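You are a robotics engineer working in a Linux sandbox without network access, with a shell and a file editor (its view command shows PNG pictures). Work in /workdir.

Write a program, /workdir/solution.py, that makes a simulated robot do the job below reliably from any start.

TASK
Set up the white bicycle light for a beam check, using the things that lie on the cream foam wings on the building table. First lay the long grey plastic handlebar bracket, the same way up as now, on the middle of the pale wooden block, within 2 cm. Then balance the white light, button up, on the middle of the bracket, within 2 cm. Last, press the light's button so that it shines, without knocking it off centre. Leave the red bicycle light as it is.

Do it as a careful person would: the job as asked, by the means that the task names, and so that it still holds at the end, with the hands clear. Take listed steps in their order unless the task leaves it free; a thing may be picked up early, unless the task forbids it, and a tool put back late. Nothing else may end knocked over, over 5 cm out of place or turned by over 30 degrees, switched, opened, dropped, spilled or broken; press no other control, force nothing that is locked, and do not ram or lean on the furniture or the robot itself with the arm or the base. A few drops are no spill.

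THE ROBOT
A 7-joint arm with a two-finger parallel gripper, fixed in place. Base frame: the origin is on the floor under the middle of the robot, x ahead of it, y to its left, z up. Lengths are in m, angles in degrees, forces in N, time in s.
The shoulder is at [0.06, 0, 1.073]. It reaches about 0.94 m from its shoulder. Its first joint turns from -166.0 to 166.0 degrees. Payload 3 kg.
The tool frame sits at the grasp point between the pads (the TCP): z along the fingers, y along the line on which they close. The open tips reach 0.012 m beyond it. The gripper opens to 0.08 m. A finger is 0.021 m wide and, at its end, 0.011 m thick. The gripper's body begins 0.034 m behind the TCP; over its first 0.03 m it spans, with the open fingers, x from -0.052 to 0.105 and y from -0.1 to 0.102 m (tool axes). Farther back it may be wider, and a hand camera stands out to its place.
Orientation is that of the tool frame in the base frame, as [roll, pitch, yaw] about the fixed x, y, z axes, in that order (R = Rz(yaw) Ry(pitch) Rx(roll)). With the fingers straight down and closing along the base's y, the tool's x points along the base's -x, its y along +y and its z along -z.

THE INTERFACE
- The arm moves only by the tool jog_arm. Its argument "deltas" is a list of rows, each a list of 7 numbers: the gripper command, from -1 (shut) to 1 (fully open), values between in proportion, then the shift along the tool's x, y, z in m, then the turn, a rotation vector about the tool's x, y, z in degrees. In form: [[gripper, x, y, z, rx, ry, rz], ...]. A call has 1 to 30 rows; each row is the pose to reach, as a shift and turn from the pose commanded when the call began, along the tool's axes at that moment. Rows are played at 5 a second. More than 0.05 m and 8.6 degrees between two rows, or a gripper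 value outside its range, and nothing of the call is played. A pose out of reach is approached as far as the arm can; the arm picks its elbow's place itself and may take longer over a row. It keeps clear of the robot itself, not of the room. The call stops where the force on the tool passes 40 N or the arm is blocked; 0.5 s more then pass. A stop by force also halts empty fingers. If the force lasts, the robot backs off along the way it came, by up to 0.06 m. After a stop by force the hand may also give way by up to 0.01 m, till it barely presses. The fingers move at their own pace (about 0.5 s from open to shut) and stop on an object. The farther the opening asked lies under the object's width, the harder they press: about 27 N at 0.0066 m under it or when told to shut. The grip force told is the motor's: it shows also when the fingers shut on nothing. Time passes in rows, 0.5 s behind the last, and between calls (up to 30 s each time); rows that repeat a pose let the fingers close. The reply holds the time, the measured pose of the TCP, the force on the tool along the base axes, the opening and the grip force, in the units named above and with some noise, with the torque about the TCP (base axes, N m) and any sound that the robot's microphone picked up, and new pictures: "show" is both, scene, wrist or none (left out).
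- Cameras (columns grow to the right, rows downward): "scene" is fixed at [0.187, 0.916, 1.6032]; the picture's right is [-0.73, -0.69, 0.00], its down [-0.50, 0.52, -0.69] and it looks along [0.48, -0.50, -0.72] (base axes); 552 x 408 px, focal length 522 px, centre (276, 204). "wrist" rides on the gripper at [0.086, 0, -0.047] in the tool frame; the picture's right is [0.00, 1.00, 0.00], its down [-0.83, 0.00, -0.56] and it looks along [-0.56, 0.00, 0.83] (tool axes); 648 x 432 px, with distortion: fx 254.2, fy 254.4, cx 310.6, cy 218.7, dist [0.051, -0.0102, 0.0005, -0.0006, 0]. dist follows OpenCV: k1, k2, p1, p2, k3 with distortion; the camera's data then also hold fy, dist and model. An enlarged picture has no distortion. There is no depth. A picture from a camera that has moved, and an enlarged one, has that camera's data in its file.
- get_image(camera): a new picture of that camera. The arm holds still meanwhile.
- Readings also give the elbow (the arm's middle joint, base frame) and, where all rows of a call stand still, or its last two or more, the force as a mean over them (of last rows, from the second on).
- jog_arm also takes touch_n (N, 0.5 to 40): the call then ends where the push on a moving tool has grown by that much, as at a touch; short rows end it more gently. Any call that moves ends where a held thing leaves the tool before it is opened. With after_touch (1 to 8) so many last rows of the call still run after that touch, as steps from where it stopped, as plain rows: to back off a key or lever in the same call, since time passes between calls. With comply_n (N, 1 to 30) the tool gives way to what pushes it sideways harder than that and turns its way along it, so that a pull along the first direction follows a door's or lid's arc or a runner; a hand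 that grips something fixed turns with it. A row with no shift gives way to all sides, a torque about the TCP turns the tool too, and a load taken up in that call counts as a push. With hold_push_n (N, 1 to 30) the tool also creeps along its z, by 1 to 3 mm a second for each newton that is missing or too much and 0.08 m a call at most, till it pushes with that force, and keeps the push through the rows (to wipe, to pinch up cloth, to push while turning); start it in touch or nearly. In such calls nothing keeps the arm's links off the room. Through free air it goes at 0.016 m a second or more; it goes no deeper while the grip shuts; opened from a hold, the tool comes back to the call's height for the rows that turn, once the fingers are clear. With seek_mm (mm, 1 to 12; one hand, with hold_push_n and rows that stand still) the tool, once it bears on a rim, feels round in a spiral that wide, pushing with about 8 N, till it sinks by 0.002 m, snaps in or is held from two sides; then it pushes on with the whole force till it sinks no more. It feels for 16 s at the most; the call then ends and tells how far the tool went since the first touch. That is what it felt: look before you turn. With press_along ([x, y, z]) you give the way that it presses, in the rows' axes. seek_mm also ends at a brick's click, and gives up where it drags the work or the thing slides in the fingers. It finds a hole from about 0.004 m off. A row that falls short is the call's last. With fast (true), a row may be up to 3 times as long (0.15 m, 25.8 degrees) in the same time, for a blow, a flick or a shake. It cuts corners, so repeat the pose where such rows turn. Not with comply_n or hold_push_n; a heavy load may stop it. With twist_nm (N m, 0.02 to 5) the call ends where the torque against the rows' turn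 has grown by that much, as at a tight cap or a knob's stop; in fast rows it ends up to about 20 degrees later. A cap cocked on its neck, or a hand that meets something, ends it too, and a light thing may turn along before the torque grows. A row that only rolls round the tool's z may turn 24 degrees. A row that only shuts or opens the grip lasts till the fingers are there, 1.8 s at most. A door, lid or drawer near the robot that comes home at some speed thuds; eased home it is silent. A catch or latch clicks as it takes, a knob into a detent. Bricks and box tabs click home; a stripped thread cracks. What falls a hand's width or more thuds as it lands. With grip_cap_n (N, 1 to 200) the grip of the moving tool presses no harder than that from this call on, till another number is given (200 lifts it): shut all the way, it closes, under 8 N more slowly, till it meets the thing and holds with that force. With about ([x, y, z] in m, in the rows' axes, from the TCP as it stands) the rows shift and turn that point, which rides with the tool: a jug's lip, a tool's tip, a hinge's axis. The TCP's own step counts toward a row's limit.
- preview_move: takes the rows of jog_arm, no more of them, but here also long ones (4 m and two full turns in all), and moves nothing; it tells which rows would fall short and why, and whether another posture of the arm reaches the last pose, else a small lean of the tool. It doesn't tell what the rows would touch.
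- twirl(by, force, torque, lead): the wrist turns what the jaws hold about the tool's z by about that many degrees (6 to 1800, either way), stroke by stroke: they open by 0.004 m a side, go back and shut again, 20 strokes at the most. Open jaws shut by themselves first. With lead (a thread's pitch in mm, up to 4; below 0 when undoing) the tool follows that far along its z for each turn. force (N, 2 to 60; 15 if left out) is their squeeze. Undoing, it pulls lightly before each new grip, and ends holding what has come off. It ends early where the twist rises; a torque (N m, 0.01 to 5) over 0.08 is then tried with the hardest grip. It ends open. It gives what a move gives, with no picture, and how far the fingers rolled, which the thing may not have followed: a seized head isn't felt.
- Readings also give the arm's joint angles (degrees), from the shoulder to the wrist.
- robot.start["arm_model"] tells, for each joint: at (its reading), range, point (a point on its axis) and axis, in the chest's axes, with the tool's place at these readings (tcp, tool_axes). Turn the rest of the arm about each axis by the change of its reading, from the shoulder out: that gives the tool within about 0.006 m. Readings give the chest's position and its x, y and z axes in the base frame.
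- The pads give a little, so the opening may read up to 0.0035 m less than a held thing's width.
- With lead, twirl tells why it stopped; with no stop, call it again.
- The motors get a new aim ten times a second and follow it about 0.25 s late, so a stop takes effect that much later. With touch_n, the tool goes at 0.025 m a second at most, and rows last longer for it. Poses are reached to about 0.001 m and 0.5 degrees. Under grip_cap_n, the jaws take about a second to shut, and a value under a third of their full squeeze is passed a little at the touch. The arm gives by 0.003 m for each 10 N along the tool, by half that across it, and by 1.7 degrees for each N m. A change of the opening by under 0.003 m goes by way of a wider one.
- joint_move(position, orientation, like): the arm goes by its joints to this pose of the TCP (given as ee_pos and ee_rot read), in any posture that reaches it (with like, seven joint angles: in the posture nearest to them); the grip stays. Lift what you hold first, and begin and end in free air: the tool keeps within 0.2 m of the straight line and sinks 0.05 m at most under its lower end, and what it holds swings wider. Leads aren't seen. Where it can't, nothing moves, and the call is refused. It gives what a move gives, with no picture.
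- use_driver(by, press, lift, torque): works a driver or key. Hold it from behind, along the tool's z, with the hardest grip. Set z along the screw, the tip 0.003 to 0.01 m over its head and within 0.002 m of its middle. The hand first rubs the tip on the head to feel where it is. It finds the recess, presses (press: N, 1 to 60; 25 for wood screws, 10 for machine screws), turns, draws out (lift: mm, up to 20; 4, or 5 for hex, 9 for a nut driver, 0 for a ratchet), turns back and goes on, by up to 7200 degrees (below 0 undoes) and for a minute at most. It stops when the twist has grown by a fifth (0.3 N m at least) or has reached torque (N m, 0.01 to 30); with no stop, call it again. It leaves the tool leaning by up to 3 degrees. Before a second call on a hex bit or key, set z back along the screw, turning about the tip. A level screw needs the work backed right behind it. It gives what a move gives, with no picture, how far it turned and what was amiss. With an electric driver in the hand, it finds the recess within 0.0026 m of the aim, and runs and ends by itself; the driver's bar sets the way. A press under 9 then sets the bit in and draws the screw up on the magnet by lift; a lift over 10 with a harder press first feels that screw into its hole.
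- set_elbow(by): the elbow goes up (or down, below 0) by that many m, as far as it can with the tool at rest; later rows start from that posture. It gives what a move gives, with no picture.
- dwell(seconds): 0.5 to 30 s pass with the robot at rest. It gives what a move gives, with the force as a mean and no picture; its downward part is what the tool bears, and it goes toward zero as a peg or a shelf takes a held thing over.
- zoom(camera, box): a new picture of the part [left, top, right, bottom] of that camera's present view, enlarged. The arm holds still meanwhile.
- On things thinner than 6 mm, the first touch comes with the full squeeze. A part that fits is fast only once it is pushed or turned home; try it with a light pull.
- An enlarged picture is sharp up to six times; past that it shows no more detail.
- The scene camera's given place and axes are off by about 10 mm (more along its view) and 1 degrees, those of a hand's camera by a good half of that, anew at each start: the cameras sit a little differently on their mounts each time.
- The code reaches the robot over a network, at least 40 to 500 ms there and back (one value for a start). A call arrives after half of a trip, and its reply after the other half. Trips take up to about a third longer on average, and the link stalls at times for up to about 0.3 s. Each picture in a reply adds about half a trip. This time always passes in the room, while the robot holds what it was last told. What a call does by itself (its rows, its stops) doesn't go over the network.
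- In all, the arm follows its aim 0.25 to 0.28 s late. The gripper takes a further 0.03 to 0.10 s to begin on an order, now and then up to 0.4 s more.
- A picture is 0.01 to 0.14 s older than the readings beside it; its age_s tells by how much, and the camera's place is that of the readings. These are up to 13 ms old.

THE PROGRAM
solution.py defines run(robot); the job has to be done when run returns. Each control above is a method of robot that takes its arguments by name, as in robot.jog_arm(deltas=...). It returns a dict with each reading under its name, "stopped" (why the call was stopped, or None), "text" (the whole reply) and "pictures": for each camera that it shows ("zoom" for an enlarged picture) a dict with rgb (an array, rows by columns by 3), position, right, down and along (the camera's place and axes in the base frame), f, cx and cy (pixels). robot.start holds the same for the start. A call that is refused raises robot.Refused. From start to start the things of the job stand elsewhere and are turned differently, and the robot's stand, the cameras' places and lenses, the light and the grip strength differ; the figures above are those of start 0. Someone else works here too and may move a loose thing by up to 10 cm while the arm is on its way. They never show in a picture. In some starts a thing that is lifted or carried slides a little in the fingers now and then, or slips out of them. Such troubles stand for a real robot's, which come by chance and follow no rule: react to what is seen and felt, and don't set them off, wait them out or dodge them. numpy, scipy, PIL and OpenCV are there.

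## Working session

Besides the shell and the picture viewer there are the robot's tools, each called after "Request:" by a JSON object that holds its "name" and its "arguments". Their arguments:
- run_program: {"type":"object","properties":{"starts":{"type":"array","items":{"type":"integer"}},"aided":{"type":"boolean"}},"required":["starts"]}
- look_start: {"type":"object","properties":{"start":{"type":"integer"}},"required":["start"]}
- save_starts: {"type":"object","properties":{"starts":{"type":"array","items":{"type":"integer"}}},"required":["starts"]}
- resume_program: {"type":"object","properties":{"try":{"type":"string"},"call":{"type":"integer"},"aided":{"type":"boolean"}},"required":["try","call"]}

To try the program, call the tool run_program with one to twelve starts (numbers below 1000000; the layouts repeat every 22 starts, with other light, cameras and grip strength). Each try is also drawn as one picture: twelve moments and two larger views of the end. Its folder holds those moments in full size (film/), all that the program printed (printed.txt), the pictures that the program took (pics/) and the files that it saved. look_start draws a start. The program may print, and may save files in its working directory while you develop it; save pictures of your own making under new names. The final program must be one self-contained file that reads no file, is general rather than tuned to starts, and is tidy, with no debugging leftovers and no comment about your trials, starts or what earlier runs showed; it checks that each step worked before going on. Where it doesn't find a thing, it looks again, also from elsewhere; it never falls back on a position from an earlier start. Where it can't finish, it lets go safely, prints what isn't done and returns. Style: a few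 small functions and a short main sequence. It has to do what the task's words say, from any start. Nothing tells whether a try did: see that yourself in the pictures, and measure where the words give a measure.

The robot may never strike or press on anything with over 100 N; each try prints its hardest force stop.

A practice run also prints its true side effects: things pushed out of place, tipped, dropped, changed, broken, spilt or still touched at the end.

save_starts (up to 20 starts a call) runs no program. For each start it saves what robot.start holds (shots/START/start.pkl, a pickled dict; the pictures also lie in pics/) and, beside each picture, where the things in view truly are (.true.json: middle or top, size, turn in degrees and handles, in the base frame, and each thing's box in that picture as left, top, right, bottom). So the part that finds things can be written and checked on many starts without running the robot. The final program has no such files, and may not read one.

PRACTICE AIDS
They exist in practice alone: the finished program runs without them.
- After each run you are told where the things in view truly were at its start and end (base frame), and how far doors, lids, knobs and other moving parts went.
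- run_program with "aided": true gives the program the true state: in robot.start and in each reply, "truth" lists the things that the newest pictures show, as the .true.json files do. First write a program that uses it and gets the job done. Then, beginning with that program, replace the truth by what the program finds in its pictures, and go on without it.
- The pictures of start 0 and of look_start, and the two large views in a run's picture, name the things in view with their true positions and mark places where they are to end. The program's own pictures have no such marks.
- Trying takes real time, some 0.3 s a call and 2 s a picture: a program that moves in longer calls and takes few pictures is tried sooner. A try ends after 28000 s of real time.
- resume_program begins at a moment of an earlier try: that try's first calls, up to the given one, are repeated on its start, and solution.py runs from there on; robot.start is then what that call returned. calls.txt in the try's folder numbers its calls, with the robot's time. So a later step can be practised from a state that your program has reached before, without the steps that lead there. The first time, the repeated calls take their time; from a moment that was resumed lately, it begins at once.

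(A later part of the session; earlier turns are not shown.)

```bash
cd /workdir && wc -l dev/a_head.py dev/b_motion.py dev/c_see.py dev/d_job.py dev/z_log.py && cat dev/a_head.py dev/b_motion.py
```

```text
   49 dev/a_head.py
  130 dev/b_motion.py
  320 dev/c_see.py
  235 dev/d_job.py
   50 dev/z_log.py
  784 total
"""Lay the bracket on the wooden block, balance the white light on it and switch the light on."""
from collections import namedtuple
from functools import cache, cached_property
from itertools import chain, combinations, product
from types import SimpleNamespace

import cv2
import numpy as np
from scipy.optimize import least_squares
from scipy.spatial.transform import Rotation

UP = np.array([0.0, 0.0, 1.0])
SHOULDER = np.array([0.06, 0.0, 1.073])
CAMERA = np.array([0.086, 0.0, -0.047])   # hand camera in the tool frame
CAMERA_DOWN = 34                          # the lean at which that camera looks straight down
WING_Z = 0.89                             # rough height of the wings; true heights are measured
TRAVEL_Z = 1.0                            # the hand passes over everything on the wings here

# A Spot is the middle of a thing's top, the heading of its length, and raised points around it.
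Spot = namedtuple("Spot", "pos yaw around", defaults=[np.zeros((0, 3))])
# A Grip is a hand pose, the width gripped, how far the thing's middle lies ahead of the TCP,
# and the thing's heading from the hand's.
Grip = namedtuple("Grip", "pos az lean width ahead turn")

# A Thing's look from above is painted on the wing's colour as patches, in mm: (x, y, half length,
# half width, squareness, colour). It rests on the wing or at one of its other levels. Grips and
# ends are places for the fingers: (distance along it, width, dislike).
Thing = namedtuple("Thing", "name length width height strap levels tone patches grips ends")
WING = (222, 212, 188)
BLOCK = Thing("wooden block", 0.16, 0.09, 0.018, 0, (0,), 1, (
    (0, 0, 80, 45, 30, (218, 193, 142)), (0, -35, 80, 8, 30, (202, 153, 90)),
    (0, 27, 80, 6, 30, (202, 154, 95)), (0, 9, 13, 13, 2, (184, 147, 90))), (), ())
BRACKET = Thing("bracket", 0.085, 0.036, 0.019, 0, (0, 0.018), 0, (
    (4, 0, 30, 14, 30, (121, 115, 116)), (-24.5, 0, 17.5, 17.5, 2, (150, 138, 140)),
    (-27, -8.5, 4, 1, 30, (50, 44, 44)), (35.5, 0, 5.5, 15.5, 8, (44, 39, 36))),
    ((0.007, 0.028, 0), (-0.0245, 0.036, 2)), ((0.036, 0.032, 0), (-0.0245, 0.036, 0)))
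LIGHT = Thing("white light", 0.05, 0.031, 0.017, 0.08, (0, 0.018, 0.04), 0, (
    (33, -4.5, 12, 2, 8, (95, 84, 68)), (33, 9, 12, 2, 8, (95, 84, 68)),
    (0, 0, 24.5, 15, 4, (215, 207, 207)), (3, 0, 13, 9, 2, (75, 66, 64)),
    (3, 0, 11.7, 7.7, 2, (215, 207, 207)), (3, 0, 9.5, 6, 2, (167, 157, 157)),
    (-17, 0, 2.3, 4.5, 8, (95, 86, 88))),
    ((0, 0.03, 0), (-0.007, 0.03, 0.5), (0.007, 0.03, 0.5)), ())
TIPPED = Thing("white light on its side", 0.05, 0.017, 0.031, 0, (0, 0.018), 1, (
    (0, 0, 30, 14, 4, (222, 212, 187)), (0, 0, 25, 8.5, 8, (215, 207, 207))), (), ())
BUTTON, LENS = 0.003, -0.0265             # along the light, from its middle


class Unfinished(Exception):
    """The job cannot go on."""

# ---------------------------------------------------------------- arm
# An attitude of the hand is (az, lean): the heading of its camera side, and how far the fingers
# point that way from straight down. The fingers always close along a level line.

def heading(angle):
    return np.array([np.cos(np.radians(angle)), np.sin(np.radians(angle)), 0.0])


def bearing(pos):
    return np.degrees(np.arctan2(pos[1] - SHOULDER[1], pos[0] - SHOULDER[0]))


def radius(pos):
    return np.hypot(*(pos - SHOULDER)[:2])


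def level_gap(a, b):
    return np.hypot(*(a - b)[:2])


def wrap(angle, low=-180.0):
    return (angle - low) % 360 + low


def attitude(az, lean):
    return Rotation.from_euler("xyz", [180, -lean, az], degrees=True)


def reachable(pos, az, lean):
    """Whether the arm is long enough for this pose and its last joint turns far enough."""
    axis = attitude(az, lean).apply(UP)
    wrist = pos - 0.207 * axis - SHOULDER
    along = wrist @ axis
    stretch = np.hypot(along, np.linalg.norm(wrist - along * axis) - 0.088)
    return stretch < 0.7145 and not 22 < wrap(az - bearing(pos)) < 80


def tip_drop(lean):
    """How far the fingertips reach below the TCP."""
    return 0.013 * np.cos(np.radians(lean)) + 0.0105 * abs(np.sin(np.radians(lean)))


def posture(model, pos, az, lean):
    """Joint angles for a pose, with the elbow up and every joint off its stops."""
    joints = list(zip(np.array(model["point"]) + UP * SHOULDER[2], np.array(model["axis"])))
    tool = Rotation.from_matrix(np.transpose(model["tool_axes"]))

    def miss(angles):
        tcp, turn = np.array(model["tcp"]) + UP * SHOULDER[2], tool
        for (point, axis), change in list(zip(joints, angles - model["at"]))[::-1]:
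            step = Rotation.from_rotvec(axis * change, degrees=True)
            tcp, turn = point + step.apply(tcp - point), step * turn
        twist = (turn * attitude(az, lean).inv()).as_rotvec(degrees=True)
        return [*(tcp - pos) * 1000, *twist, angles[2] / 100]

    low, high = np.transpose(model["range"]) + [[4], [-4]]
    low[3] = 27
    seed = [bearing(pos), 25, 0, 95, 0, 60 - lean, wrap(bearing(pos) - az - 180, -230)]
    return least_squares(miss, np.clip(seed, low + 1, high - 1), bounds=(low, high), max_nfev=40).x


def line(start, goal, step=0.03):
    """Poses (x, y, z, az, lean) from start to goal, turning the way that the last joint allows."""
    start, goal = np.array(start, float), np.array(goal, float)
    twists = [wrap(pose[3] - bearing(pose[:3]), -309) for pose in (start, goal)]
    goal[3] = start[3] + twists[1] - twists[0] + wrap(bearing(goal[:3]) - bearing(start[:3]))
    span = goal - start
    count = int(max(np.linalg.norm(span[:3]) / step, np.hypot(*span[3:]) / 7.5)) + 1
    return list(np.linspace(start, goal, count + 1)[1:])


def overhead(pos, height):
    """The point at this height over pos; drawn in far out, where reach ends and furniture stands."""
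    inward = np.clip(radius(pos) - 0.72, 0, height - pos[2])
    return pos + UP * (height - pos[2]) - heading(bearing(pos)) * inward


class Hand:
    """The robot's hand, moved in the base frame."""

    def __init__(self, robot):
        self.robot, self.reply, self.opening = robot, robot.start, 0.08
        self.mount = np.zeros(6)   # error of the hand camera: shift and turn in its own axes
        self.views = []            # the first pictures, from which that error is found

    pos = property(lambda self: np.array(self.reply["ee_pos"]))
    az = property(lambda self: self.reply["ee_rot"][2])
    lean = property(lambda self: -self.reply["ee_rot"][1])
    pose = property(lambda self: np.array([*self.pos, self.az, self.lean]))
    width = property(lambda self: self.reply["grip_width"])
    holding = property(lambda self: self.opening == 0 and self.width > 0.01)

    def follow(self, path, **options):
        """Pass through the poses; True if nothing stopped the hand."""
        path = [*path, path[-1]]
        for first in range(0, len(path), 30):
            back = Rotation.from_euler("xyz", self.reply["ee_rot"], degrees=True).inv()
            part = path[first:first + 30]
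            rows = [[self.opening / 0.04 - 1, *back.apply(pose[:3] - self.pos),
                     *(back * attitude(*pose[3:])).as_rotvec(degrees=True)] for pose in part]
            self.reply = self.robot.jog_arm(deltas=np.array(rows).tolist(), **options)
            if self.reply["stopped"] or np.linalg.norm(self.pos - part[-1][:3]) > 0.012:
                return False
        return True

    def move(self, pos, step=0.03, **options):
        return self.follow(line(self.pose, [*pos, self.az, self.lean], step), **options)

    def feel(self, pos, force=4.0, step=0.005):
        """Go slowly to pos; True if the hand got there without touching anything."""
        return self.move(pos, step, touch_n=force)

    def open_to(self, opening):
        self.opening = opening
        self.reply = self.robot.jog_arm(deltas=[[opening / 0.04 - 1, 0, 0, 0, 0, 0, 0]] * 3)

    def travel(self, pos, az, lean):
        """Rise towards the robot, cross over the things and come down to pos from the same side."""
        height = max(TRAVEL_Z, pos[2])
        if self.pos[2] < height - 0.015:
            self.move(overhead(self.pos, height))
        over = overhead(pos, height)
        like = posture(self.robot.start["arm_model"], over, az, lean)
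        try:
            self.reply = self.robot.joint_move(position=over.tolist(), like=like.tolist(),
                                               orientation=[180, float(-lean), float(wrap(az))])
        except self.robot.Refused:
            self.follow(line(self.pose, [*over, az, lean]))
        return level_gap(self.pos, over) < 0.03 and self.follow(line(self.pose, [*pos, az, lean]))
```

```bash
cd /workdir && cat dev/c_see.py
```

```text
# ---------------------------------------------------------------- pictures

def tones(rgb):
    """Brightness, warmth and greenness, in a form that exposure and colour cast only shift."""
    red, green, blue = np.moveaxis(np.log(np.float32(rgb) + 40), -1, 0)
    return np.dstack([(red + green + blue) / 3, 1.5 * (red - blue), 1.5 * (2 * green - red - blue)])


class View:
    """A picture from the hand camera, with the fingers and what they hold masked out."""

    def __init__(self, hand, picture):
        self.hand, self.picture, self.tones = hand, picture, tones(picture["rgb"])
        self.lens = np.array([[picture["f"], 0, picture["cx"]],
                              [0, picture.get("fy", picture["f"]), picture["cy"]], [0, 0, 1]])
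        self.dist = np.array(picture.get("dist", np.zeros(5)), float)
        hulls = [[(x, side * (hand.width / 2 + y), z) for x in (-0.013, 0.013) for y, z in
                  ((-0.002, 0.014), (0.014, 0.014), (0.034, -0.03), (-0.002, -0.03))] for side in (-1, 1)]
        if hand.holding:
            hulls.append(list(product((-0.045, 0.045), (-0.018, 0.018), (-0.006, 0.014))))
        self.hulls = [hand.pos + attitude(hand.az, hand.lean).apply(hull) for hull in hulls]

    eye = property(lambda self: self.camera(self.hand.mount)[0])
    clear = cached_property(lambda self: self.mask(7))

    def mask(self, margin):
        """One at the pixels that show the room, zero at and near those that show the hand."""
        clear = np.ones(self.tones.shape[:2], np.float32)
        for hull in self.hulls:
            cv2.fillConvexPoly(clear, cv2.convexHull(np.int32(self.project(hull))), 0)
        clear[-20:] = 0
        return cv2.erode(clear, np.ones((margin, margin)))

    def camera(self, mount):
        """The camera's place and its axes (rows), corrected for how it sits on its mount."""
        axes = np.array([self.picture[name] for name in ("right", "down", "along")])
        return (self.picture["position"] + mount[:3] @ axes,
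                Rotation.from_rotvec(mount[3:]).as_matrix() @ axes)

    def project(self, points):
        eye, axes = self.camera(self.hand.mount)
        local = (points - eye) @ axes.T
        flat = np.clip(local[..., :2] / np.maximum(local[..., 2:], 1e-3), -2, 2)
        square = np.sum(flat ** 2, -1, keepdims=True)
        flat *= 1 + self.dist[0] * square + self.dist[1] * square ** 2
        return np.float32(flat * np.diag(self.lens)[:2] + self.lens[:2, 2])

    def sample(self, points):
        """The tones at a grid of points in space, and which of the points are in sight."""
        pixels = self.project(points)
        seen = np.uint8(cv2.remap(self.clear, pixels, None, cv2.INTER_LINEAR) > 0.99)
        return (cv2.remap(self.tones, pixels, None, cv2.INTER_LINEAR, borderMode=cv2.BORDER_REPLICATE),
                cv2.erode(seen, np.ones((3, 3))) > 0)

    @cached_property
    def features(self):
        """Sight lines, in the camera's axes, to distinct points, and codes to recognise them by."""
        sift = cv2.SIFT_create(1500, contrastThreshold=0.015)
        keys, codes = sift.detectAndCompute(self.picture["rgb"], np.uint8(self.mask(45)))
        if len(keys) < 2:
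            return np.zeros((2, 3)), np.zeros((2, 128), np.float32)
        flat = cv2.undistortPoints(np.array([key.pt for key in keys]), self.lens, self.dist)[:, 0]
        return np.c_[flat, np.ones(len(flat))], codes


def look(hand):
    return View(hand, hand.robot.get_image(camera="wrist")["pictures"]["wrist"])


def look_from(hand, eye, az, lean=CAMERA_DOWN):
    """Take a picture with the camera at eye; far out, the hand feels its way there."""
    pos = eye - attitude(az, lean).apply(CAMERA)
    beyond = max(0, radius(eye) - 0.8)
    hand.travel(pos - heading(bearing(eye)) * beyond, az, lean)
    if beyond:
        hand.feel(pos, 8, step=0.02)
    return look(hand)


def calibrate(hand, views):
    """Find how the camera sits on its mount: all sight lines to one point must meet."""
    if len(hand.views) >= 13:
        return
    hand.views += views
    pairs = []
    for one, two in combinations(hand.views, 2):
        (rays1, codes1), (rays2, codes2) = one.features, two.features
        good = [best for best, second in cv2.BFMatcher().knnMatch(codes1, codes2, k=2)
                if best.distance < 0.75 * second.distance]
        pairs.append((one, rays1[[m.queryIdx for m in good]], two, rays2[[m.trainIdx for m in good]]))

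    def misses(mount):
        for one, rays1, two, rays2 in pairs:
            (eye1, axes1), (eye2, axes2) = one.camera(mount), two.camera(mount)
            normal1, normal2 = np.cross(eye2 - eye1, rays1 @ axes1), np.cross(eye2 - eye1, rays2 @ axes2)
            yield np.sum(normal1 * (rays2 @ axes2), 1) / np.sqrt(np.sum(normal1 ** 2 + normal2 ** 2, 1) + 1e-6)

    spread = np.repeat([0.01, 0.02], 3)
    for noise in (0.015, 0.005, 0.002):
        fit = least_squares(lambda x: np.concatenate([*misses(x * spread), x * noise]) / noise,
                            hand.mount / spread, loss="cauchy", max_nfev=25)
        hand.mount = fit.x * spread


# ---------------------------------------------------------------- finding things

def grid(centre, half, pitch):
    """A level square of points around centre; columns run along x, rows along y."""
    steps = np.arange(-round(half / pitch), round(half / pitch) + 1) * pitch
    return centre + np.dstack([*np.meshgrid(steps, steps), np.zeros((len(steps),) * 2)])


def within(points, thing, spot, margin=0.0):
    """Which points lie over the thing's footprint, widened by margin."""
    along, across = ((points - spot.pos) @ heading(spot.yaw + turn) for turn in (0, 90))
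    return (abs(along) < thing.length / 2 + margin) & (abs(across) < thing.width / 2 + margin)


def edges(image):
    """The direction of the edge at each pixel, whichever side is the darker; zero where it is plain."""
    image = cv2.GaussianBlur(image, None, 0.7)
    dx, dy = (cv2.Sobel(image, cv2.CV_32F, *order, scale=1 / 8) for order in ((1, 0), (0, 1)))
    strength = np.sum(dx * dx + dy * dy, -1) + TAU ** 2
    return np.dstack([np.sum(dx * dx - dy * dy, -1), np.sum(2 * dx * dy, -1)]) / strength[..., None]
TAU = 0.02


@cache
def portrait(thing, yaw, pitch):
    """The thing as seen from above at this heading: its tones, its edges and its inner part."""
    fine = cv2.resize(grid(np.zeros(3), thing.length * 0.65, pitch) * 1000, None, fx=3, fy=3)
    x, y = fine @ heading(yaw), fine @ heading(yaw + 90)
    rgb = np.zeros_like(fine) + WING
    for middle_x, middle_y, half_x, half_y, power, colour in thing.patches:
        rgb[abs((x - middle_x) / half_x) ** power + abs((y - middle_y) / half_y) ** power < 1] = colour
    image = tones(cv2.resize(rgb, None, fx=1 / 3, fy=1 / 3, interpolation=cv2.INTER_AREA))
    inner = cv2.erode(np.uint8(np.any(rgb != WING, -1)), np.ones((9, 9)))[1::3, 1::3] > 0
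    return image, edges(image), inner


def outline_match(field, bare, outline):
    """What share of an outline's uncovered edges is present, for each place it may take."""
    power = np.sum(outline ** 2, -1)
    expected = power.sum() if bare.all() else cv2.matchTemplate(np.float32(bare), power, cv2.TM_CCORR)
    return cv2.matchTemplate(field, outline, cv2.TM_CCORR) / np.maximum(expected, 0.45 * power.sum())


def match(view, thing, centre, half, pitch, yaws, cover=(), count=1):
    """The best few places for the thing in a level square, as (likeness up to 1, Spot)."""
    size = len(portrait(thing, 0, pitch)[0])
    points = grid(centre, half + size // 2 * pitch, pitch)
    image, seen = view.sample(points)
    bare = np.ones_like(seen)
    for other, spot in cover:
        bare &= ~within(points, other, spot, 0.003)
    usable = seen & (cv2.erode(np.uint8(bare), np.ones((3, 3))) > 0)
    field = edges(image) * usable[..., None]
    votes = np.array([outline_match(field, bare, portrait(thing, yaw % 360, pitch)[1]) for yaw in yaws])
    found = []
    for _ in range(count):
        turn, row, column = np.unravel_index(votes.argmax(), votes.shape)
        window = np.s_[row:row + size, column:column + size]
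        model, _, inner = portrait(thing, yaws[turn] % 360, pitch)
        outline = votes.max()
        shown, painted = (tone[inner & usable[window]][:, thing.tone] for tone in (image[window], model))
        pattern = 0
        if len(shown) > inner.sum() / 5:
            pattern = 2 * np.cov(shown, painted)[0, 1] / (shown.var() + painted.var() + 1e-6)
        PARTS.append((outline, pattern))
        found.append((min(outline, pattern + 0.25), Spot(points[window][size // 2, size // 2], yaws[turn])))
        votes[abs(wrap(np.array(yaws) - yaws[turn])) < 90, max(row - 6, 0):row + 7, max(column - 6, 0):column + 7] = 0
    return found
PARTS = []


def likest(matches):
    return max(matches, key=lambda found: found[0])


def refine(view, thing, spot, half, cover=()):
    """The closest match near a spot, as (likeness, Spot)."""
    return match(view, thing, spot.pos, half, thing.width / 45, range(spot.yaw - 10, spot.yaw + 11, 2), cover)[0]


def relief(views, centre):
    """Points around centre on which the views agree; they lie on the edges and marks of things."""
    eye = views[0].eye
    rays = (grid(np.array([*centre[:2], WING_Z]), 0.18, 0.0014) - eye) / (WING_Z - eye[2])
    heights, scores = WING_Z + np.arange(-0.024, 0.07, 0.002), []
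    for height in heights:
        samples = [view.sample(eye + rays * (height - eye[2])) for view in views]
        marks = [((image - cv2.blur(image, (7, 7)))[..., 0] * seen, seen) for image, seen in samples]
        shared = sum(2 * a * b for (a, _), (b, _) in combinations(marks, 2))
        energy = sum(a * a * b_seen + b * b * a_seen for (a, a_seen), (b, b_seen) in combinations(marks, 2))
        scores.append(cv2.blur(shared, (7, 7)) / (cv2.blur(energy, (7, 7)) + 3e-4))
    best, height = np.max(scores, 0), heights[np.argmax(scores, 0)]
    rival = np.max(scores, 0, where=abs(heights[:, None, None] - height) > 0.007, initial=0)
    sure = cv2.erode(np.uint8((best > 0.7) & (best > rival + 0.2) & (height < heights[-3])), np.ones((3, 3))) > 0
    return (eye + rays * (height[..., None] - eye[2]))[::2, ::2][sure[::2, ::2]]


def recognise(views, centre):
    """The Spots of the things that close views show near centre, the uppermost things first."""
    points, spots, eye = relief(views, centre), {}, views[0].eye
    for thing in (LIGHT, BRACKET, BLOCK):
        tops = [np.array([*centre[:2], WING_Z + level + thing.height]) for level in thing.levels]
        _, spot = likest(found for top in tops for found in
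                         match(views[0], thing, top, 0.13, thing.width / 22, range(0, 360, 8), spots.items(), 6))
        own = within(points, thing, spot, -0.002)
        for other in spots:
            own &= ~within(points, other, spots[other], 0.005)
        if own.sum() >= 5:
            pos = eye + (spot.pos - eye) * (np.median(points[own, 2]) - eye[2]) / (spot.pos[2] - eye[2])
            score, spot = refine(views[0], thing, Spot(pos, spot.yaw), thing.width / 6, spots.items())
            SCORES[thing] = score, spot, PARTS[-1]
            if score > 0.52:
                spots[thing] = spot
    ground = min((spot.pos[2] - thing.height for thing, spot in spots.items()), default=0)
    return {thing: spot._replace(around=points[points[:, 2] > ground + 0.012]) for thing, spot in spots.items()}
SCORES = {}


def inspect(hand, thing, pos):
    """Look at pos from straight above and from two sides; the Spots of the things there."""
    out = bearing(pos)
    eye = SHOULDER + heading(out) * np.clip(radius(pos) - 0.015, 0.51, 0.885)
    eye[2] = pos[2] + 0.15 + thing.length / 4
    views, top = [look_from(hand, eye, out)], hand.pos
    for side in (-150, 150) if radius(eye) > 0.75 else (-130, 0, 130):
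        hand.move(top + heading(out + side) * 0.06)
        views.append(look(hand))
    calibrate(hand, views)
    return recognise(views, pos)


def survey(hand, shift=0):
    """Overlapping pictures from high up, around the place that the scene camera watches."""
    scene = hand.robot.start["pictures"]["scene"]
    aim = shift + bearing(scene["position"] + scene["along"] * (WING_Z - scene["position"][2]) / scene["along"][2])
    if not hand.holding:
        hand.open_to(0)
    views = [look_from(hand, SHOULDER + heading(aim + swing) * reach + UP * 0.13, aim + swing + turn, lean)
             for swing, reach, turn, lean in ((25, 0.6, 0, 16), (0, 0.57, -80, 30), (-25, 0.6, 0, 16), (-28, 0.71, 0, 42),
                                              (-9, 0.72, 0, 42), (9, 0.72, 0, 42), (28, 0.71, 0, 42))]
    calibrate(hand, views)
    return views


def sightings(views, thing):
    """Places that look like the thing in the views that have them in sight, the likeliest first."""
    rated, pitch = [], thing.width / 20
    for view in views:
        below = np.array([*view.eye[:2], WING_Z + thing.height])
        for _, spot in match(view, thing, below, 0.27, pitch, range(0, 360, 10), count=8):
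            scores = [match(other, thing, spot.pos, 0.012, pitch, range(spot.yaw - 10, spot.yaw + 11, 5))[0][0]
                      for other in views if level_gap(other.eye, spot.pos) < 0.29
                      and other.sample(grid(spot.pos, thing.width / 2, 0.005))[1].all()]
            if scores and radius(spot.pos) < 1:
                rated.append((np.mean(scores + [max(scores)]), spot.pos))
    places = []
    for score, pos in sorted(rated, key=lambda entry: -entry[0]):
        if score > 0.4 and all(level_gap(pos, place) > 0.05 for place in places):
            places.append(pos)
            RANKS.append((thing.name, round(score, 2), pos.round(3)))
    return places[:3]
RANKS = []


def find(hand, thing, known, hints):
    """Look closely for the thing at the hints, then all around; note what is seen in known."""
    wider = (pos for shift in (-12, 12) for pos in sightings(survey(hand, shift), thing))
    for pos in chain(hints, wider):
        for _ in range(3):
            spots = inspect(hand, thing, pos)
            known.update({other: spot for other, spot in spots.items() if level_gap(spot.pos, pos) < 0.045})
            if thing not in spots:
                break
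            if known.get(thing) is spots[thing]:
                return
            pos = spots[thing].pos
    raise Unfinished(f"the {thing.name} is not to be seen the right way up")


def still_there(hand, thing, spot):
    """Whether the part of the thing's outline that is in sight lies where it did."""
    pitch = thing.width / 30
    outline = portrait(thing, spot.yaw % 360, pitch)[1]
    image, seen = look(hand).sample(grid(spot.pos, len(outline) // 2 * pitch + 0.005, pitch))
    PARTS.append(outline_match(edges(image) * seen[..., None], seen, outline).max())
    return PARTS[-1] > 0.28


def glow(hand, spot):
    """How bright the light's lens is in blue, in an enlarged view from above and a little in front."""
    eye = spot.pos + heading(spot.yaw) * (LENS - 0.04) + UP * 0.14
    eye -= heading(bearing(eye)) * max(0, radius(eye) - 0.925)
    hand.open_to(0.08)
    middle = np.clip(look_from(hand, eye, bearing(eye)).project(spot.pos), 80, 350)
    box = np.int32([*middle - 80, *middle + 80]).tolist()
    view = View(hand, hand.robot.zoom(camera="wrist", box=box)["pictures"]["zoom"])
    _, spot = refine(view, LIGHT, spot, 0.008)
    axes = np.array([heading(spot.yaw), heading(spot.yaw + 90), UP])
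    lens = spot.pos + grid(np.array([LENS - 0.0035, 0, -0.006]), 0.004, 0.00025) @ axes
    return np.median(view.sample(lens)[0] @ [1, -1 / 3, 0], 0).max()


def button_side(hand, spot):
    """The heading in which the button of a light that lies on its side faces, or None."""
    likeness = {}
    for side in (spot.yaw + 90, spot.yaw - 90):
        eye = spot.pos + heading(side) * 0.075 + UP * 0.15
        eye -= heading(bearing(eye)) * (radius(eye) - np.clip(radius(eye), 0.5, 0.9))
        view, axes = look_from(hand, eye, bearing(eye)), np.array([heading(side + 90), UP, heading(side)])
        middle = spot.pos + [0, -LIGHT.width / 2, LIGHT.height / 2] @ axes
        face = SimpleNamespace(sample=lambda points: view.sample(middle + points @ axes))
        likeness[side] = match(face, LIGHT, np.zeros(3), 0.012, 0.001, (0, 180))[0][0]
    PARTS.append(likeness)
    return max(likeness, key=likeness.get) if max(likeness.values()) > 0.42 else None
```

```bash
cd /workdir && cat dev/d_job.py dev/z_log.py; cat mk.sh g.sh
```

```text
# ---------------------------------------------------------------- handling

def least_lean(pos, az):
    """The smallest lean at which the hand reaches pos and the air over it, or None."""
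    return next((lean for lean in sorted(range(-14, 41, 2), key=abs) if reachable(pos + UP * 0.04, az, lean)), None)


def opening_for(width, skew):
    return width + 0.018 + 0.0006 * max(0, abs(skew) - 14)


def crowding(grip, opening, points):
    """How surely (0 to 1) the open hand would meet raised points on its way down to the grip."""
    x, y, z = attitude(grip.az, grip.lean).inv().apply(points - grip.pos).T
    fingers = (abs(x) < 0.012) & (z < 0.01) & (abs(abs(y) - opening / 2 - 0.005) < 0.01 - 0.2 * z)
    body = ((abs(x) < 0.032) & (abs(y) < 0.103)) | ((abs(x - 0.025) < 0.085) & (abs(y) < 0.03))
    return 1 - np.exp(-np.sum(fingers | (body & (z < -0.024 - 0.35 * abs(x)))) / 8)


def plan_grip(thing, spot, places, widest_skew, liked_lean, failed):
    """The best (Grip, opening) in reach, or None: clear of other things, square on, leaning as
    liked, with the strap behind, and unlike the grips that failed."""
    near = spot.around[np.linalg.norm(spot.around - spot.pos, axis=1) < 0.15]
    near, ranked = near[~within(near, thing, spot, 0.006)], []
    for (along, width, cost), turn, skew, lean, aside in product(
            places, (0, 180), range(-widest_skew, widest_skew + 1, 7), range(-15, 40, 5), (0, -0.004, 0.004)):
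        az, opening = spot.yaw + turn + skew, opening_for(width, skew)
        pos = (spot.pos + heading(spot.yaw) * along + heading(az + 90) * aside
               + UP * (tip_drop(lean) + 0.002 - thing.height))
        if not reachable(pos + UP * 0.03, az, lean):
            continue
        grip = Grip(pos, az, lean, width, along if turn else -along, turn)
        cost += 8 * crowding(grip, opening, near) + (skew / 16) ** 2 + 200 * abs(aside)
        cost += max(0, liked_lean - lean) / 8 + abs(lean) / 40 + 1.5 * bool(thing.strap and not turn)
        cost += abs(wrap(az - bearing(pos), -309)) / 250
        cost += 30 * max(0, radius(pos + attitude(az, lean).apply([0.11, 0, -0.065])) - 0.88)
        for old in failed:
            if level_gap(old.pos, pos) < 0.02:
                cost += abs(lean) / 8 + 3 * (abs(wrap(2 * (az - old.az))) < 20 and abs(lean - old.lean) < 18)
        ranked.append((cost, grip, opening))
    return min(ranked, key=lambda entry: entry[0])[1:] if ranked else None


def take(hand, grip):
    """From over the grip, feel down to it and close the fingers; True if the thing is held."""
    if hand.feel(grip.pos + UP * 0.028, step=0.02):
        hand.feel(grip.pos)
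    if np.linalg.norm(hand.pos - grip.pos) < 0.007:
        hand.open_to(0)
        if abs(hand.width - grip.width) < 0.005:
            return True
    let_go(hand)
    return False


def let_go(hand):
    """Let a held thing settle between barely open fingers, then open them and rise."""
    if hand.holding:
        hand.open_to(hand.width + 0.005)
        hand.open_to(min(hand.width + 0.014, 0.08))
    hand.move(hand.pos + UP * 0.03, step=0.015)


def carry(hand, thing, grip, goal, known, strap, step=0.03):
    """Take the held thing over the goal (x, y, z, az, lean) as low as the things on the way allow,
    so that a slip does no harm. The strap hangs down this far along it. True if it is still held."""
    raised = [spot.around for other, spot in known.items() if other is not thing]
    raised.append(known[thing].around[~within(known[thing].around, thing, known[thing], 0.008)])
    for other in known.keys() - {thing}:
        points = grid(known[other].pos, 0.1, 0.005)
        raised.append(points[within(points, other, known[other])])
    raised, path, heights = np.concatenate(raised), np.array([hand.pose, *line(hand.pose, goal, step)]), []
    for pose in path:
        middle = pose[:3] + heading(pose[3]) * grip.ahead
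        along, across = ((raised - middle) @ heading(pose[3] + grip.turn + turn) for turn in (0, 90))
        under = (abs(across) < 0.033) & (abs(along - strap / 2) < (thing.length + strap) / 2 + 0.015)
        droop = np.clip(1.6 * (along - thing.length / 2), 0, 0.75 * strap)
        sag = thing.length / 2 * np.sin(np.radians(abs(pose[4] - grip.lean)))
        heights.append(max(grip.pos[2] + 0.028, np.sort(np.where(under, raised[:, 2] + droop, 0))[-4] + sag + 0.03))
    rows = np.arange(len(path))
    path[:, 2] = [np.max(heights - 0.02 * np.maximum(abs(rows - row) - 1, 0)) for row in rows]
    hand.follow([*line(hand.pose, path[0]), *path[1:]])
    return hand.holding


def lower(hand, pos, slack):
    """Lower the held thing until it rests, with the TCP no more than slack over pos."""
    if hand.pos[2] > pos[2] + slack + 0.02:
        hand.move(pos + UP * (slack + 0.01), step=0.015)
    for force, extra in ((2.5, 0), (3.5, 0), (5.0, 0.008)):
        if not hand.holding or hand.feel(pos - UP * 0.008, force, step=0.004):
            return False
        if hand.pos[2] < pos[2] + slack + extra:
            return True
    return False


def plan_release(grip, target, headings):
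    """Hand pose that puts the held thing's middle on target, leaning as nearly as it was gripped."""
    poses = []
    for az, lean in product(headings, range(-15, 41)):
        pos = target - heading(az) * grip.ahead + UP * (tip_drop(grip.lean) + 0.002)
        if reachable(pos + UP * 0.06, az, lean) and reachable(pos + UP * 0.06 - heading(az) * 0.11, az, lean):
            poses.append((abs(lean - grip.lean) + abs(wrap(az - bearing(pos))) / 10, pos, az, lean))
    if not poses:
        raise Unfinished("the place for it is out of reach")
    return min(poses, key=lambda entry: entry[0])[1:]


def put(hand, thing, grip, base, known):
    """Bring the held thing in over the middle of base and set it down there."""
    for attempt in range(3):
        spot = known[base]
        headings = [bearing(spot.pos) - 5]
        if base is BRACKET:
            headings = [spot.yaw + turn + skew for turn in (0, 180) for skew in (0, -30, 30)]
            headings = [az for az in headings[::3] if not 22 < wrap(az - bearing(spot.pos)) < 80] or headings
        pos, az, lean = plan_release(grip, spot.pos, headings)
        leading = thing.strap * (not grip.turn)
        for short, strap in [(0.11, thing.strap)] * bool(thing.strap and grip.turn) + [(0.055, leading)]:
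            if not carry(hand, thing, grip, [*(pos - heading(az) * short), az, lean], known, strap):
                return
        if attempt or still_there(hand, base, spot):
            slack = 0.009 + thing.length / 2 * np.sin(np.radians(abs(lean - grip.lean)))
            if carry(hand, thing, grip, [*pos, az, lean], known, leading, 0.005) and lower(hand, pos, slack):
                return let_go(hand)
        if not hand.holding:
            return
        find(hand, base, known, [spot.pos])
    raise Unfinished(f"the {thing.name} could not be set down on the {base.name}")


def draw_in(hand):
    """Pull a thing that is held by its end away from the edge of reach, and let it go."""
    start, out = hand.pos, bearing(hand.pos)
    turn = np.clip(wrap(2 * (out - hand.az)) / 2, -15, 15)
    hand.follow(line(hand.pose, [*(start + UP * 0.006 - heading(out) * 0.06), hand.az + turn, hand.lean], 0.012))
    hand.feel(hand.pos - UP * 0.012, 2.5, step=0.003)
    let_go(hand)


def transfer(hand, thing, base, known, failed):
    """One try at moving the thing to the middle of base, and a look at where it then lies."""
    spot = known[thing]
    liked = least_lean(known[base].pos + UP * 0.035, bearing(known[base].pos)) or 0
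    firm = plan_grip(thing, spot, thing.grips, 21, liked, failed)
    plan = firm or plan_grip(thing, spot, thing.ends, 35, 0, failed)
    if not plan:
        raise Unfinished(f"the {thing.name} is out of reach")
    grip, opening = plan
    hand.open_to(opening)
    hand.travel(overhead(grip.pos, grip.pos[2] + 0.05), grip.az, grip.lean)
    seen = still_there(hand, thing, spot) or any(level_gap(old.pos, grip.pos) < 0.02 for old in failed)
    if not (seen and take(hand, grip)):
        failed.append(grip)
        return find(hand, thing, known, [spot.pos])
    if firm:
        put(hand, thing, grip, base, known)
    else:
        draw_in(hand)
    last = hand.pos + heading(hand.az) * grip.ahead
    last[2] = known[base].pos[2] + thing.height if level_gap(last, known[base].pos) < 0.08 else spot.pos[2]
    find(hand, thing, known, [last, spot.pos])


def press(hand, spot, force):
    """Press the light's button straight down, with the lowest edge of the closed fingers."""
    button = spot.pos + heading(spot.yaw) * BUTTON + UP * 0.002
    headings = sorted((spot.yaw + turn for turn in range(0, 360, 45)),
                      key=lambda az: abs(wrap(az - bearing(button))) + 90 * bool((az - spot.yaw) % 180))
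    az, lean = next(((az, lean) for az in headings if (lean := least_lean(button + UP * 0.016, az)) is not None),
                    (bearing(button), 40))
    edge = 0.012 * np.sin(np.radians(lean)) - 0.009 * np.cos(np.radians(lean)) * np.clip(lean / 8, -1, 1)
    pos = button + UP * tip_drop(lean) - heading(az) * edge
    hand.open_to(0)
    if hand.travel(pos + UP * 0.012, az, lean):
        down = line(hand.pose, [*(pos - UP * 0.009), az, lean], 0.001)
        hand.follow([*down, *line(down[-1], [*(pos + UP * 0.02), az, lean], 0.015)], touch_n=force, after_touch=3)


# ---------------------------------------------------------------- the job

def centred(known, thing, base, tolerance):
    offset = known[thing].pos - known[base].pos
    return np.hypot(*offset[:2]) < tolerance and abs(offset[2] - thing.height) < 0.009


def stack(hand, thing, base, known, tolerance=0.009):
    """Move the thing until it is seen to lie on the middle of base."""
    failed = []
    for attempt in range(10):
        if centred(known, thing, base, tolerance if attempt < 3 else 0.016):
            return
        transfer(hand, thing, base, known, failed)
    raise Unfinished(f"the {thing.name} does not lie on the middle of the {base.name}")


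def switch_on(hand, known):
    """Press the button until the lens is seen to light up with the light still on the middle."""
    for force in (2.5, 2.5, 3, 4, 8, 3, 4, 8):
        spot = known[LIGHT]
        before = glow(hand, spot)
        press(hand, spot, force)
        lit = glow(hand, spot) > before + 0.12
        find(hand, LIGHT, known, [spot.pos])
        if lit and centred(known, LIGHT, BRACKET, 0.014):
            return
        stack(hand, LIGHT, BRACKET, known, 0.014)
    raise Unfinished("the white light does not shine")


def withdraw(hand):
    """Set down whatever is still held, and take the hand clear of the things."""
    if hand.holding:
        hand.feel(np.array([*hand.pos[:2], WING_Z]), 3)
        let_go(hand)
    hand.move(overhead(hand.pos, TRAVEL_Z + 0.08))


def run(robot):
    hand, known = Hand(robot), {}
    try:
        views = survey(hand)
        for thing in (BLOCK, LIGHT, BRACKET):
            find(hand, thing, known, sightings(views, thing))
        stack(hand, BRACKET, BLOCK, known)
        stack(hand, LIGHT, BRACKET, known)
        switch_on(hand, known)
        if not centred(known, BRACKET, BLOCK, 0.018):
            raise Unfinished("the bracket has left the middle of the wooden block")
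    except (Unfinished, robot.Refused) as reason:
        print("Not done:", reason)
    withdraw(hand)

import pickle, sys, re, builtins
_log = open('log.txt', 'w'); _T = {}; _tag = ['']
_N = {'wooden block': ('spruce block', .009), 'bracket': ('handlebar bracket', .008), 'white light on its side': ('white bicycle light', .0155), 'white light': ('white bicycle light', .0085)}
def print(*a):
    _log.write(' '.join(str(x) for x in a) + '\n'); _log.flush()
    if a and a[0] == 'Not done:': builtins.print(*a)
def _err(thing, spot):
    t = _T.get(_N[thing.name][0])
    if not t: return ''
    return 'err %s %d tilt %d' % (np.int32(np.round((spot.pos - t['centre'] - UP * _N[thing.name][1]) * 1e3)), wrap(spot.yaw - t['yaw']), t['tilt'])
_follow, _open = Hand.follow, Hand.open_to
def follow(s, path, **o):
    ok = _follow(s, path, **o); r = s.reply; who = sys._getframe(1)
    while who.f_code.co_name in ('move', 'feel'): who = who.f_back
    heard = re.findall(r'heard[^\n]*', r['text'])
    print('go', '%5.1f' % r['clock'], who.f_code.co_name, np.round(path[-1][:3], 3), 'az', round(s.az), 'ln', round(s.lean), 'e', np.round((s.pos - path[-1][:3]) * 1e3).astype(int), 'w', r['grip_width'], r['grip_force'],
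          'zmax %.3f' % max(p[2] for p in path) if who.f_code.co_name == 'carry' else '', '' if ok else 'STOP ' + (r['stopped'] or 'short')[17:45], heard or '')
    return ok
def open_to(s, w):
    _open(s, w); print('open', round(w, 3), s.width, s.reply['grip_force'], re.findall(r'heard[^\n]*', s.reply['text']) or '')
Hand.follow, Hand.open_to = follow, open_to
def look(hand):
    r = hand.robot.get_image(camera='wrist'); _T.clear(); _T.update({x['name']: x for x in r.get('truth', [])}); who = sys._getframe(1)
    while who.f_code.co_name in ('look_from', '<listcomp>'): who = who.f_back
    with open('data.pkl', 'ab') as f:
        pickle.dump(dict(tag=who.f_code.co_name, pic=r['pictures']['wrist'], truth=r.get('truth', []), ee_pos=hand.pos, ee_rot=hand.reply['ee_rot'], width=hand.width, holding=hand.holding, mount=hand.mount, clock=hand.reply['clock']), f)
    return View(hand, r['pictures']['wrist'])
def _wrap(name, after):
    f = globals()[name]
    def g(*a):
        out = f(*a); after(out, *a); return out
    globals()[name] = g
def _rec(out, views, centre):
    print('SEE', ' | '.join('%s %d/%d %s %d %s' % (t.name[:5], p[0] * 100, p[1] * 100, sp.pos.round(3), sp.yaw, _err(t, sp)) if t in out else '(%s %d/%d)' % (t.name[:5], p[0] * 100, p[1] * 100) for t, (sc, sp, p) in SCORES.items() if sc > 0.42 or t in out)); SCORES.clear()
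_wrap('recognise', _rec)
def _sig(out, views, thing):
    print('SIGHT', thing.name, *['%.2f %s' % (s, p[:2]) for _, s, p in RANKS[:3]]); RANKS.clear()
_wrap('sightings', _sig)
_wrap('still_there', lambda out, h, t, s: print('STILL', t.name, out, '%.2f' % PARTS[-1], _err(t, s)))
_wrap('glow', lambda out, h, s: print('SHINES', '%.2f' % out))
_wrap('button_side', lambda out, h, s: print('SEE side', out, PARTS[-1]))
_wrap('plan_grip', lambda out, t, s, pl, sk, lk, f: print('GRIP', out and '%s az %d skew %d turn %d lean %d ahead %.3f crowd %.2f' % (out[0].pos.round(3), out[0].az, wrap(out[0].az - s.yaw - out[0].turn), out[0].turn, out[0].lean, out[0].ahead, crowding(*out, s.around[~within(s.around, t, s, 0.006)].tolist() or [[0, 0, 0]])), 'liked', lk))

_View = View
class View(_View):
    def __init__(s, hand, picture):
        _View.__init__(s, hand, picture)
        if sys._getframe(1).f_code.co_name == 'glow':
            with open('zoom.pkl', 'ab') as f: pickle.dump(picture, f)
cd /workdir; cat dev/a_head.py dev/b_motion.py dev/c_see.py dev/d_job.py dev/z_log.py > solution.py; python3 -c "import ast;ast.parse(open('solution.py').read())"
for f in "$@"; do echo "== $f"; grep -E '^(SEE|STILL.*False|SHINES|GRIP|END|Not|open 0 0.0[1-9][0-9]* [0-9]\.)|STOP|heard|zmax (1|0.9[89])' $f/log.txt | grep -vE 'lower.* (8|9|10|11|12|13)\] w' | sed 's/  */ /g; s/STOP.*on the tool chan[a-z]*/TOUCH/; s/\[ /[/g; s/\b0\././g; s/ tilt [0-5]\b//g; s/ | ([a-z]* [0-9/-]*)//g; s/ crowd .00//' | cut -c1-170; done
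```

```bash
cd /workdir && cat dev/t20.py; echo ------; cat dev/off.py; echo ------; cat dev/x1.py; echo -----; cat dev/rel.py; ls runs | tail -40; sh g.sh runs/022_start19* | tail -30
```

```text
from t6 import *
for r in sys.argv[1:]:
  r=next(x for x in RUNS if x.endswith(r)); D=load(r); h=FakeHand()
  for I,n in groups(D)[:12]:
    h.mount=D[min(I+n,len(D)-1)]['mount']; v=View(h.at(D[I]),D[I]['pic']); t=tru(D[I],NAME[LIGHT]); o=[]
    c=np.array([*v.eye[:2],WING_Z+TIPPED.height]); PARTS.clear()
    P=match(v,TIPPED,c,0.13,TIPPED.width/14,range(0,180,6),(),8)
    L=sorted([(s,pp,int(level_gap(sp.pos,np.array(t['centre']))*1e3) if t else -1,sp.yaw) for (s,sp),pp in zip(P,PARTS)],reverse=True)[:3]
    print(t and (t['tilt'],t['yaw'],int(level_gap(v.eye,np.array(t['centre']))*1e3)),*['%d/%d %dmm %d |'%(pp[0]*100,pp[1]*100,g,y) for s,pp,g,y in L])
------
import pickle, sys, glob, time
sys.path.insert(0,'/workdir')
def build(*names):
    g={}
    exec(''.join(open('/workdir/dev/'+n+'.py').read() for n in names), g); return g
def load(run):
    out=[]
    with open(run+'/data.pkl','rb') as f:
        while True:
            try: out.append(pickle.load(f))
            except EOFError: return out
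class FakeHand:
    def __init__(s):
        import numpy as np; s.mount=np.zeros(6); s.holding=False; s.views=[]
    def at(s,d):
        import numpy as np
        s.pos=np.array(d['ee_pos']); s.az=d['ee_rot'][2]; s.lean=-d['ee_rot'][1]; s.width=d['width']; s.holding=0.02<s.width<0.037; return s
def tru(d,name): return next((t for t in d['truth'] if t['name']==name),None)
RUNS=sorted(r for r in glob.glob('/workdir/runs/0[1-9]*') if glob.glob(r+'/data.pkl') and r.split('/')[-1]>='011')

def groups(D):
    import numpy as np
    out=[]; i=0
    while i<len(D):
        if D[i]['tag']=='inspect':
            n=3
            if i+3<len(D) and D[i+3]['tag']=='inspect' and D[i+3]['clock']-D[i+2]['clock']<3: n=4
            out.append((i,n)); i+=n
        else: i+=1
    return out
------
import re
def run(robot):
    hand=Hand(robot); hand.reply=robot.dwell(seconds=0.5); hand.mount=np.array([0.01,3.15,7.21,-2.41,4.53,3.43])/1e3
    def where():
        t=next(t for t in robot.get_image(camera='wrist')['truth'] if t['name']=='white bicycle light')
        return Spot(np.array(t['centre'])+UP*.0085,int(t['yaw']))
    spot=where(); print(spot[:2],round(glow(hand,spot),2))
    for kind,force,step in [('a',5,.002)]*3+[('a',3,.002)]*2+[('a',2,.001)]*2+[('a',8,.002)]*2+[('b',3,.002)]*2+[('b',5,.002)]*2:
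        spot=where(); button = spot.pos + heading(spot.yaw) * BUTTON + UP * 0.002; az=spot.yaw+180; lean=least_lean(button+UP*.016,az)
        edge = 0.012 * np.sin(np.radians(lean)) - 0.009 * np.cos(np.radians(lean)) * np.clip(lean / 8, -1, 1)
        pos = button + UP * tip_drop(lean) - heading(az) * edge
        hand.open_to(0); hand.travel(pos+UP*.012,az,lean)
        path=line(hand.pose,[*(pos-UP*.008),az,lean],step)
        back=Rotation.from_euler('xyz',hand.reply['ee_rot'],degrees=True).inv()
        rows=[[-1,*back.apply(p[:3]-hand.pos),0,0,0] for p in path]
        if kind=='a':
            rows+=[[-1,*back.apply(path[-1][:3]+UP*dz-hand.pos),0,0,0] for dz in (.01,.02)]
            r=hand.reply=robot.jog_arm(deltas=np.array(rows).tolist(),touch_n=force,after_touch=2)
        else: r=hand.reply=robot.jog_arm(deltas=np.array(rows).tolist(),touch_n=force)
        h=re.findall(r'heard[^\n]*',r['text']); z=hand.pos[2]; f=r['wrist_force']
        hand.move(pos+UP*.04,0.015); h2=re.findall(r'heard[^\n]*',hand.reply['text'])
        print(kind,force,spot.pos.round(3),h,h2,z,f,(r['stopped'] or '')[:170] if force==8 else '',round(glow(hand,spot),2))
-----
from t6 import *
from mont import mont
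JET=cv2.applyColorMap(np.arange(256,dtype=np.uint8)[None],cv2.COLORMAP_JET)[0][:,::-1]
ims=[]
for a in sys.argv[1:]:
    name,k=a.split(':'); r=next(x for x in RUNS if x.endswith(name)); D=load(r); I,n=groups(D)[int(k)]
    h=FakeHand(); h.mount=D[min(I+n,len(D)-1)]['mount']; V=[View(h.at(d),d['pic']) for d in D[I:I+n]]
    c=V[0].eye*[1,1,0]+UP*.9; t0=time.time(); P=relief(V,c); print(time.time()-t0,len(P))
    im=cv2.remap(D[I]['pic']['rgb'],V[0].project(grid(c+UP*.01,0.17,0.0008)),None,1)//2+40
    for p in P:
        if p[2]>0.9: cv2.circle(im,(int((p[0]-c[0]+.17)/.0008),int((p[1]-c[1]+.17)/.0008)),1,JET[int(np.clip((p[2]-.9)/.06,0,1)*255)].tolist(),-1)
    ims.append(im[::-1])
mont(ims,3,'/workdir/v/m.png')
003_start4
004_start4
005_start5
006_start12
006_start17
006_start8
007_start5
008_start12
008_start17
008_start7
008_start8
009_start12
010_start12
011_start12
012_start0
013_start10
013_start16
013_start17
013_start19
013_start6
013_start7
014_start0
015_start7
016_start7
017_start7
018_start7
019_start10
019_start12
019_start6
020_start12
021_start7
022_start19
023_start42
023_start43
023_start44
023_start45
023_start46
023_start47
== runs/022_start19
SEE woode 74/65 [.429 -.788 .908] 256 err [2 1 0] -1
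SEE white 83/80 [.469 -.453 .904] 220 err [2 1 0] -1
SEE brack 81/85 [.768 -.565 .906] 180 err [2 1 1] 0
GRIP [.761 -.565 .906] az 339 skew -21 turn 180 lean 35 ahead .007 liked 24
go 129.6 carry [.408 -.73 .942] az -70 ln 35 e [-1 2 -2] w .0274 44.9 zmax .980 
SEE brack 89/91 [.433 -.792 .928] 108 err [1 1 1] -1 | woode 75/63 [.429 -.788 .91 ] 256 err [2 1 2] -1
GRIP [.469 -.453 .905] az 400 skew 0 turn 180 lean 25 ahead .000 liked 26
STILL white light False .08 err [-9 68 1] 41
SEE white 78/74 [.48 -.519 .904] 180 err [2 2 1] 1
SEE white 86/70 [.48 -.519 .902] 178 err [2 2 -1] -1
GRIP [.48 -.519 .903] az 178 skew 0 turn 0 lean 25 ahead .000 liked 26
go 216.5 carry [.416 -.739 1.018] az -158 ln 25 e [49 172 -51] w .0 33.7 zmax 1.020 STOP the held thing left the too 
SEE 
SEE (brack 43/32)
SEE brack 75/76 [.431 -.793 .928] 108 err [-1 0 1] -1 | woode 62/65 [.429 -.79 .908] 256 err [2 -1 0] -1
SEE (brack 43/25)
SEE 
SEE brack 74/77 [.431 -.793 .928] 108 err [-1 0 1] -1 | woode 61/65 [.429 -.789 .908] 256 err [2 0 0] -1
SEE (brack 43/46)
Not done: the white light is not to be seen the right way up
```

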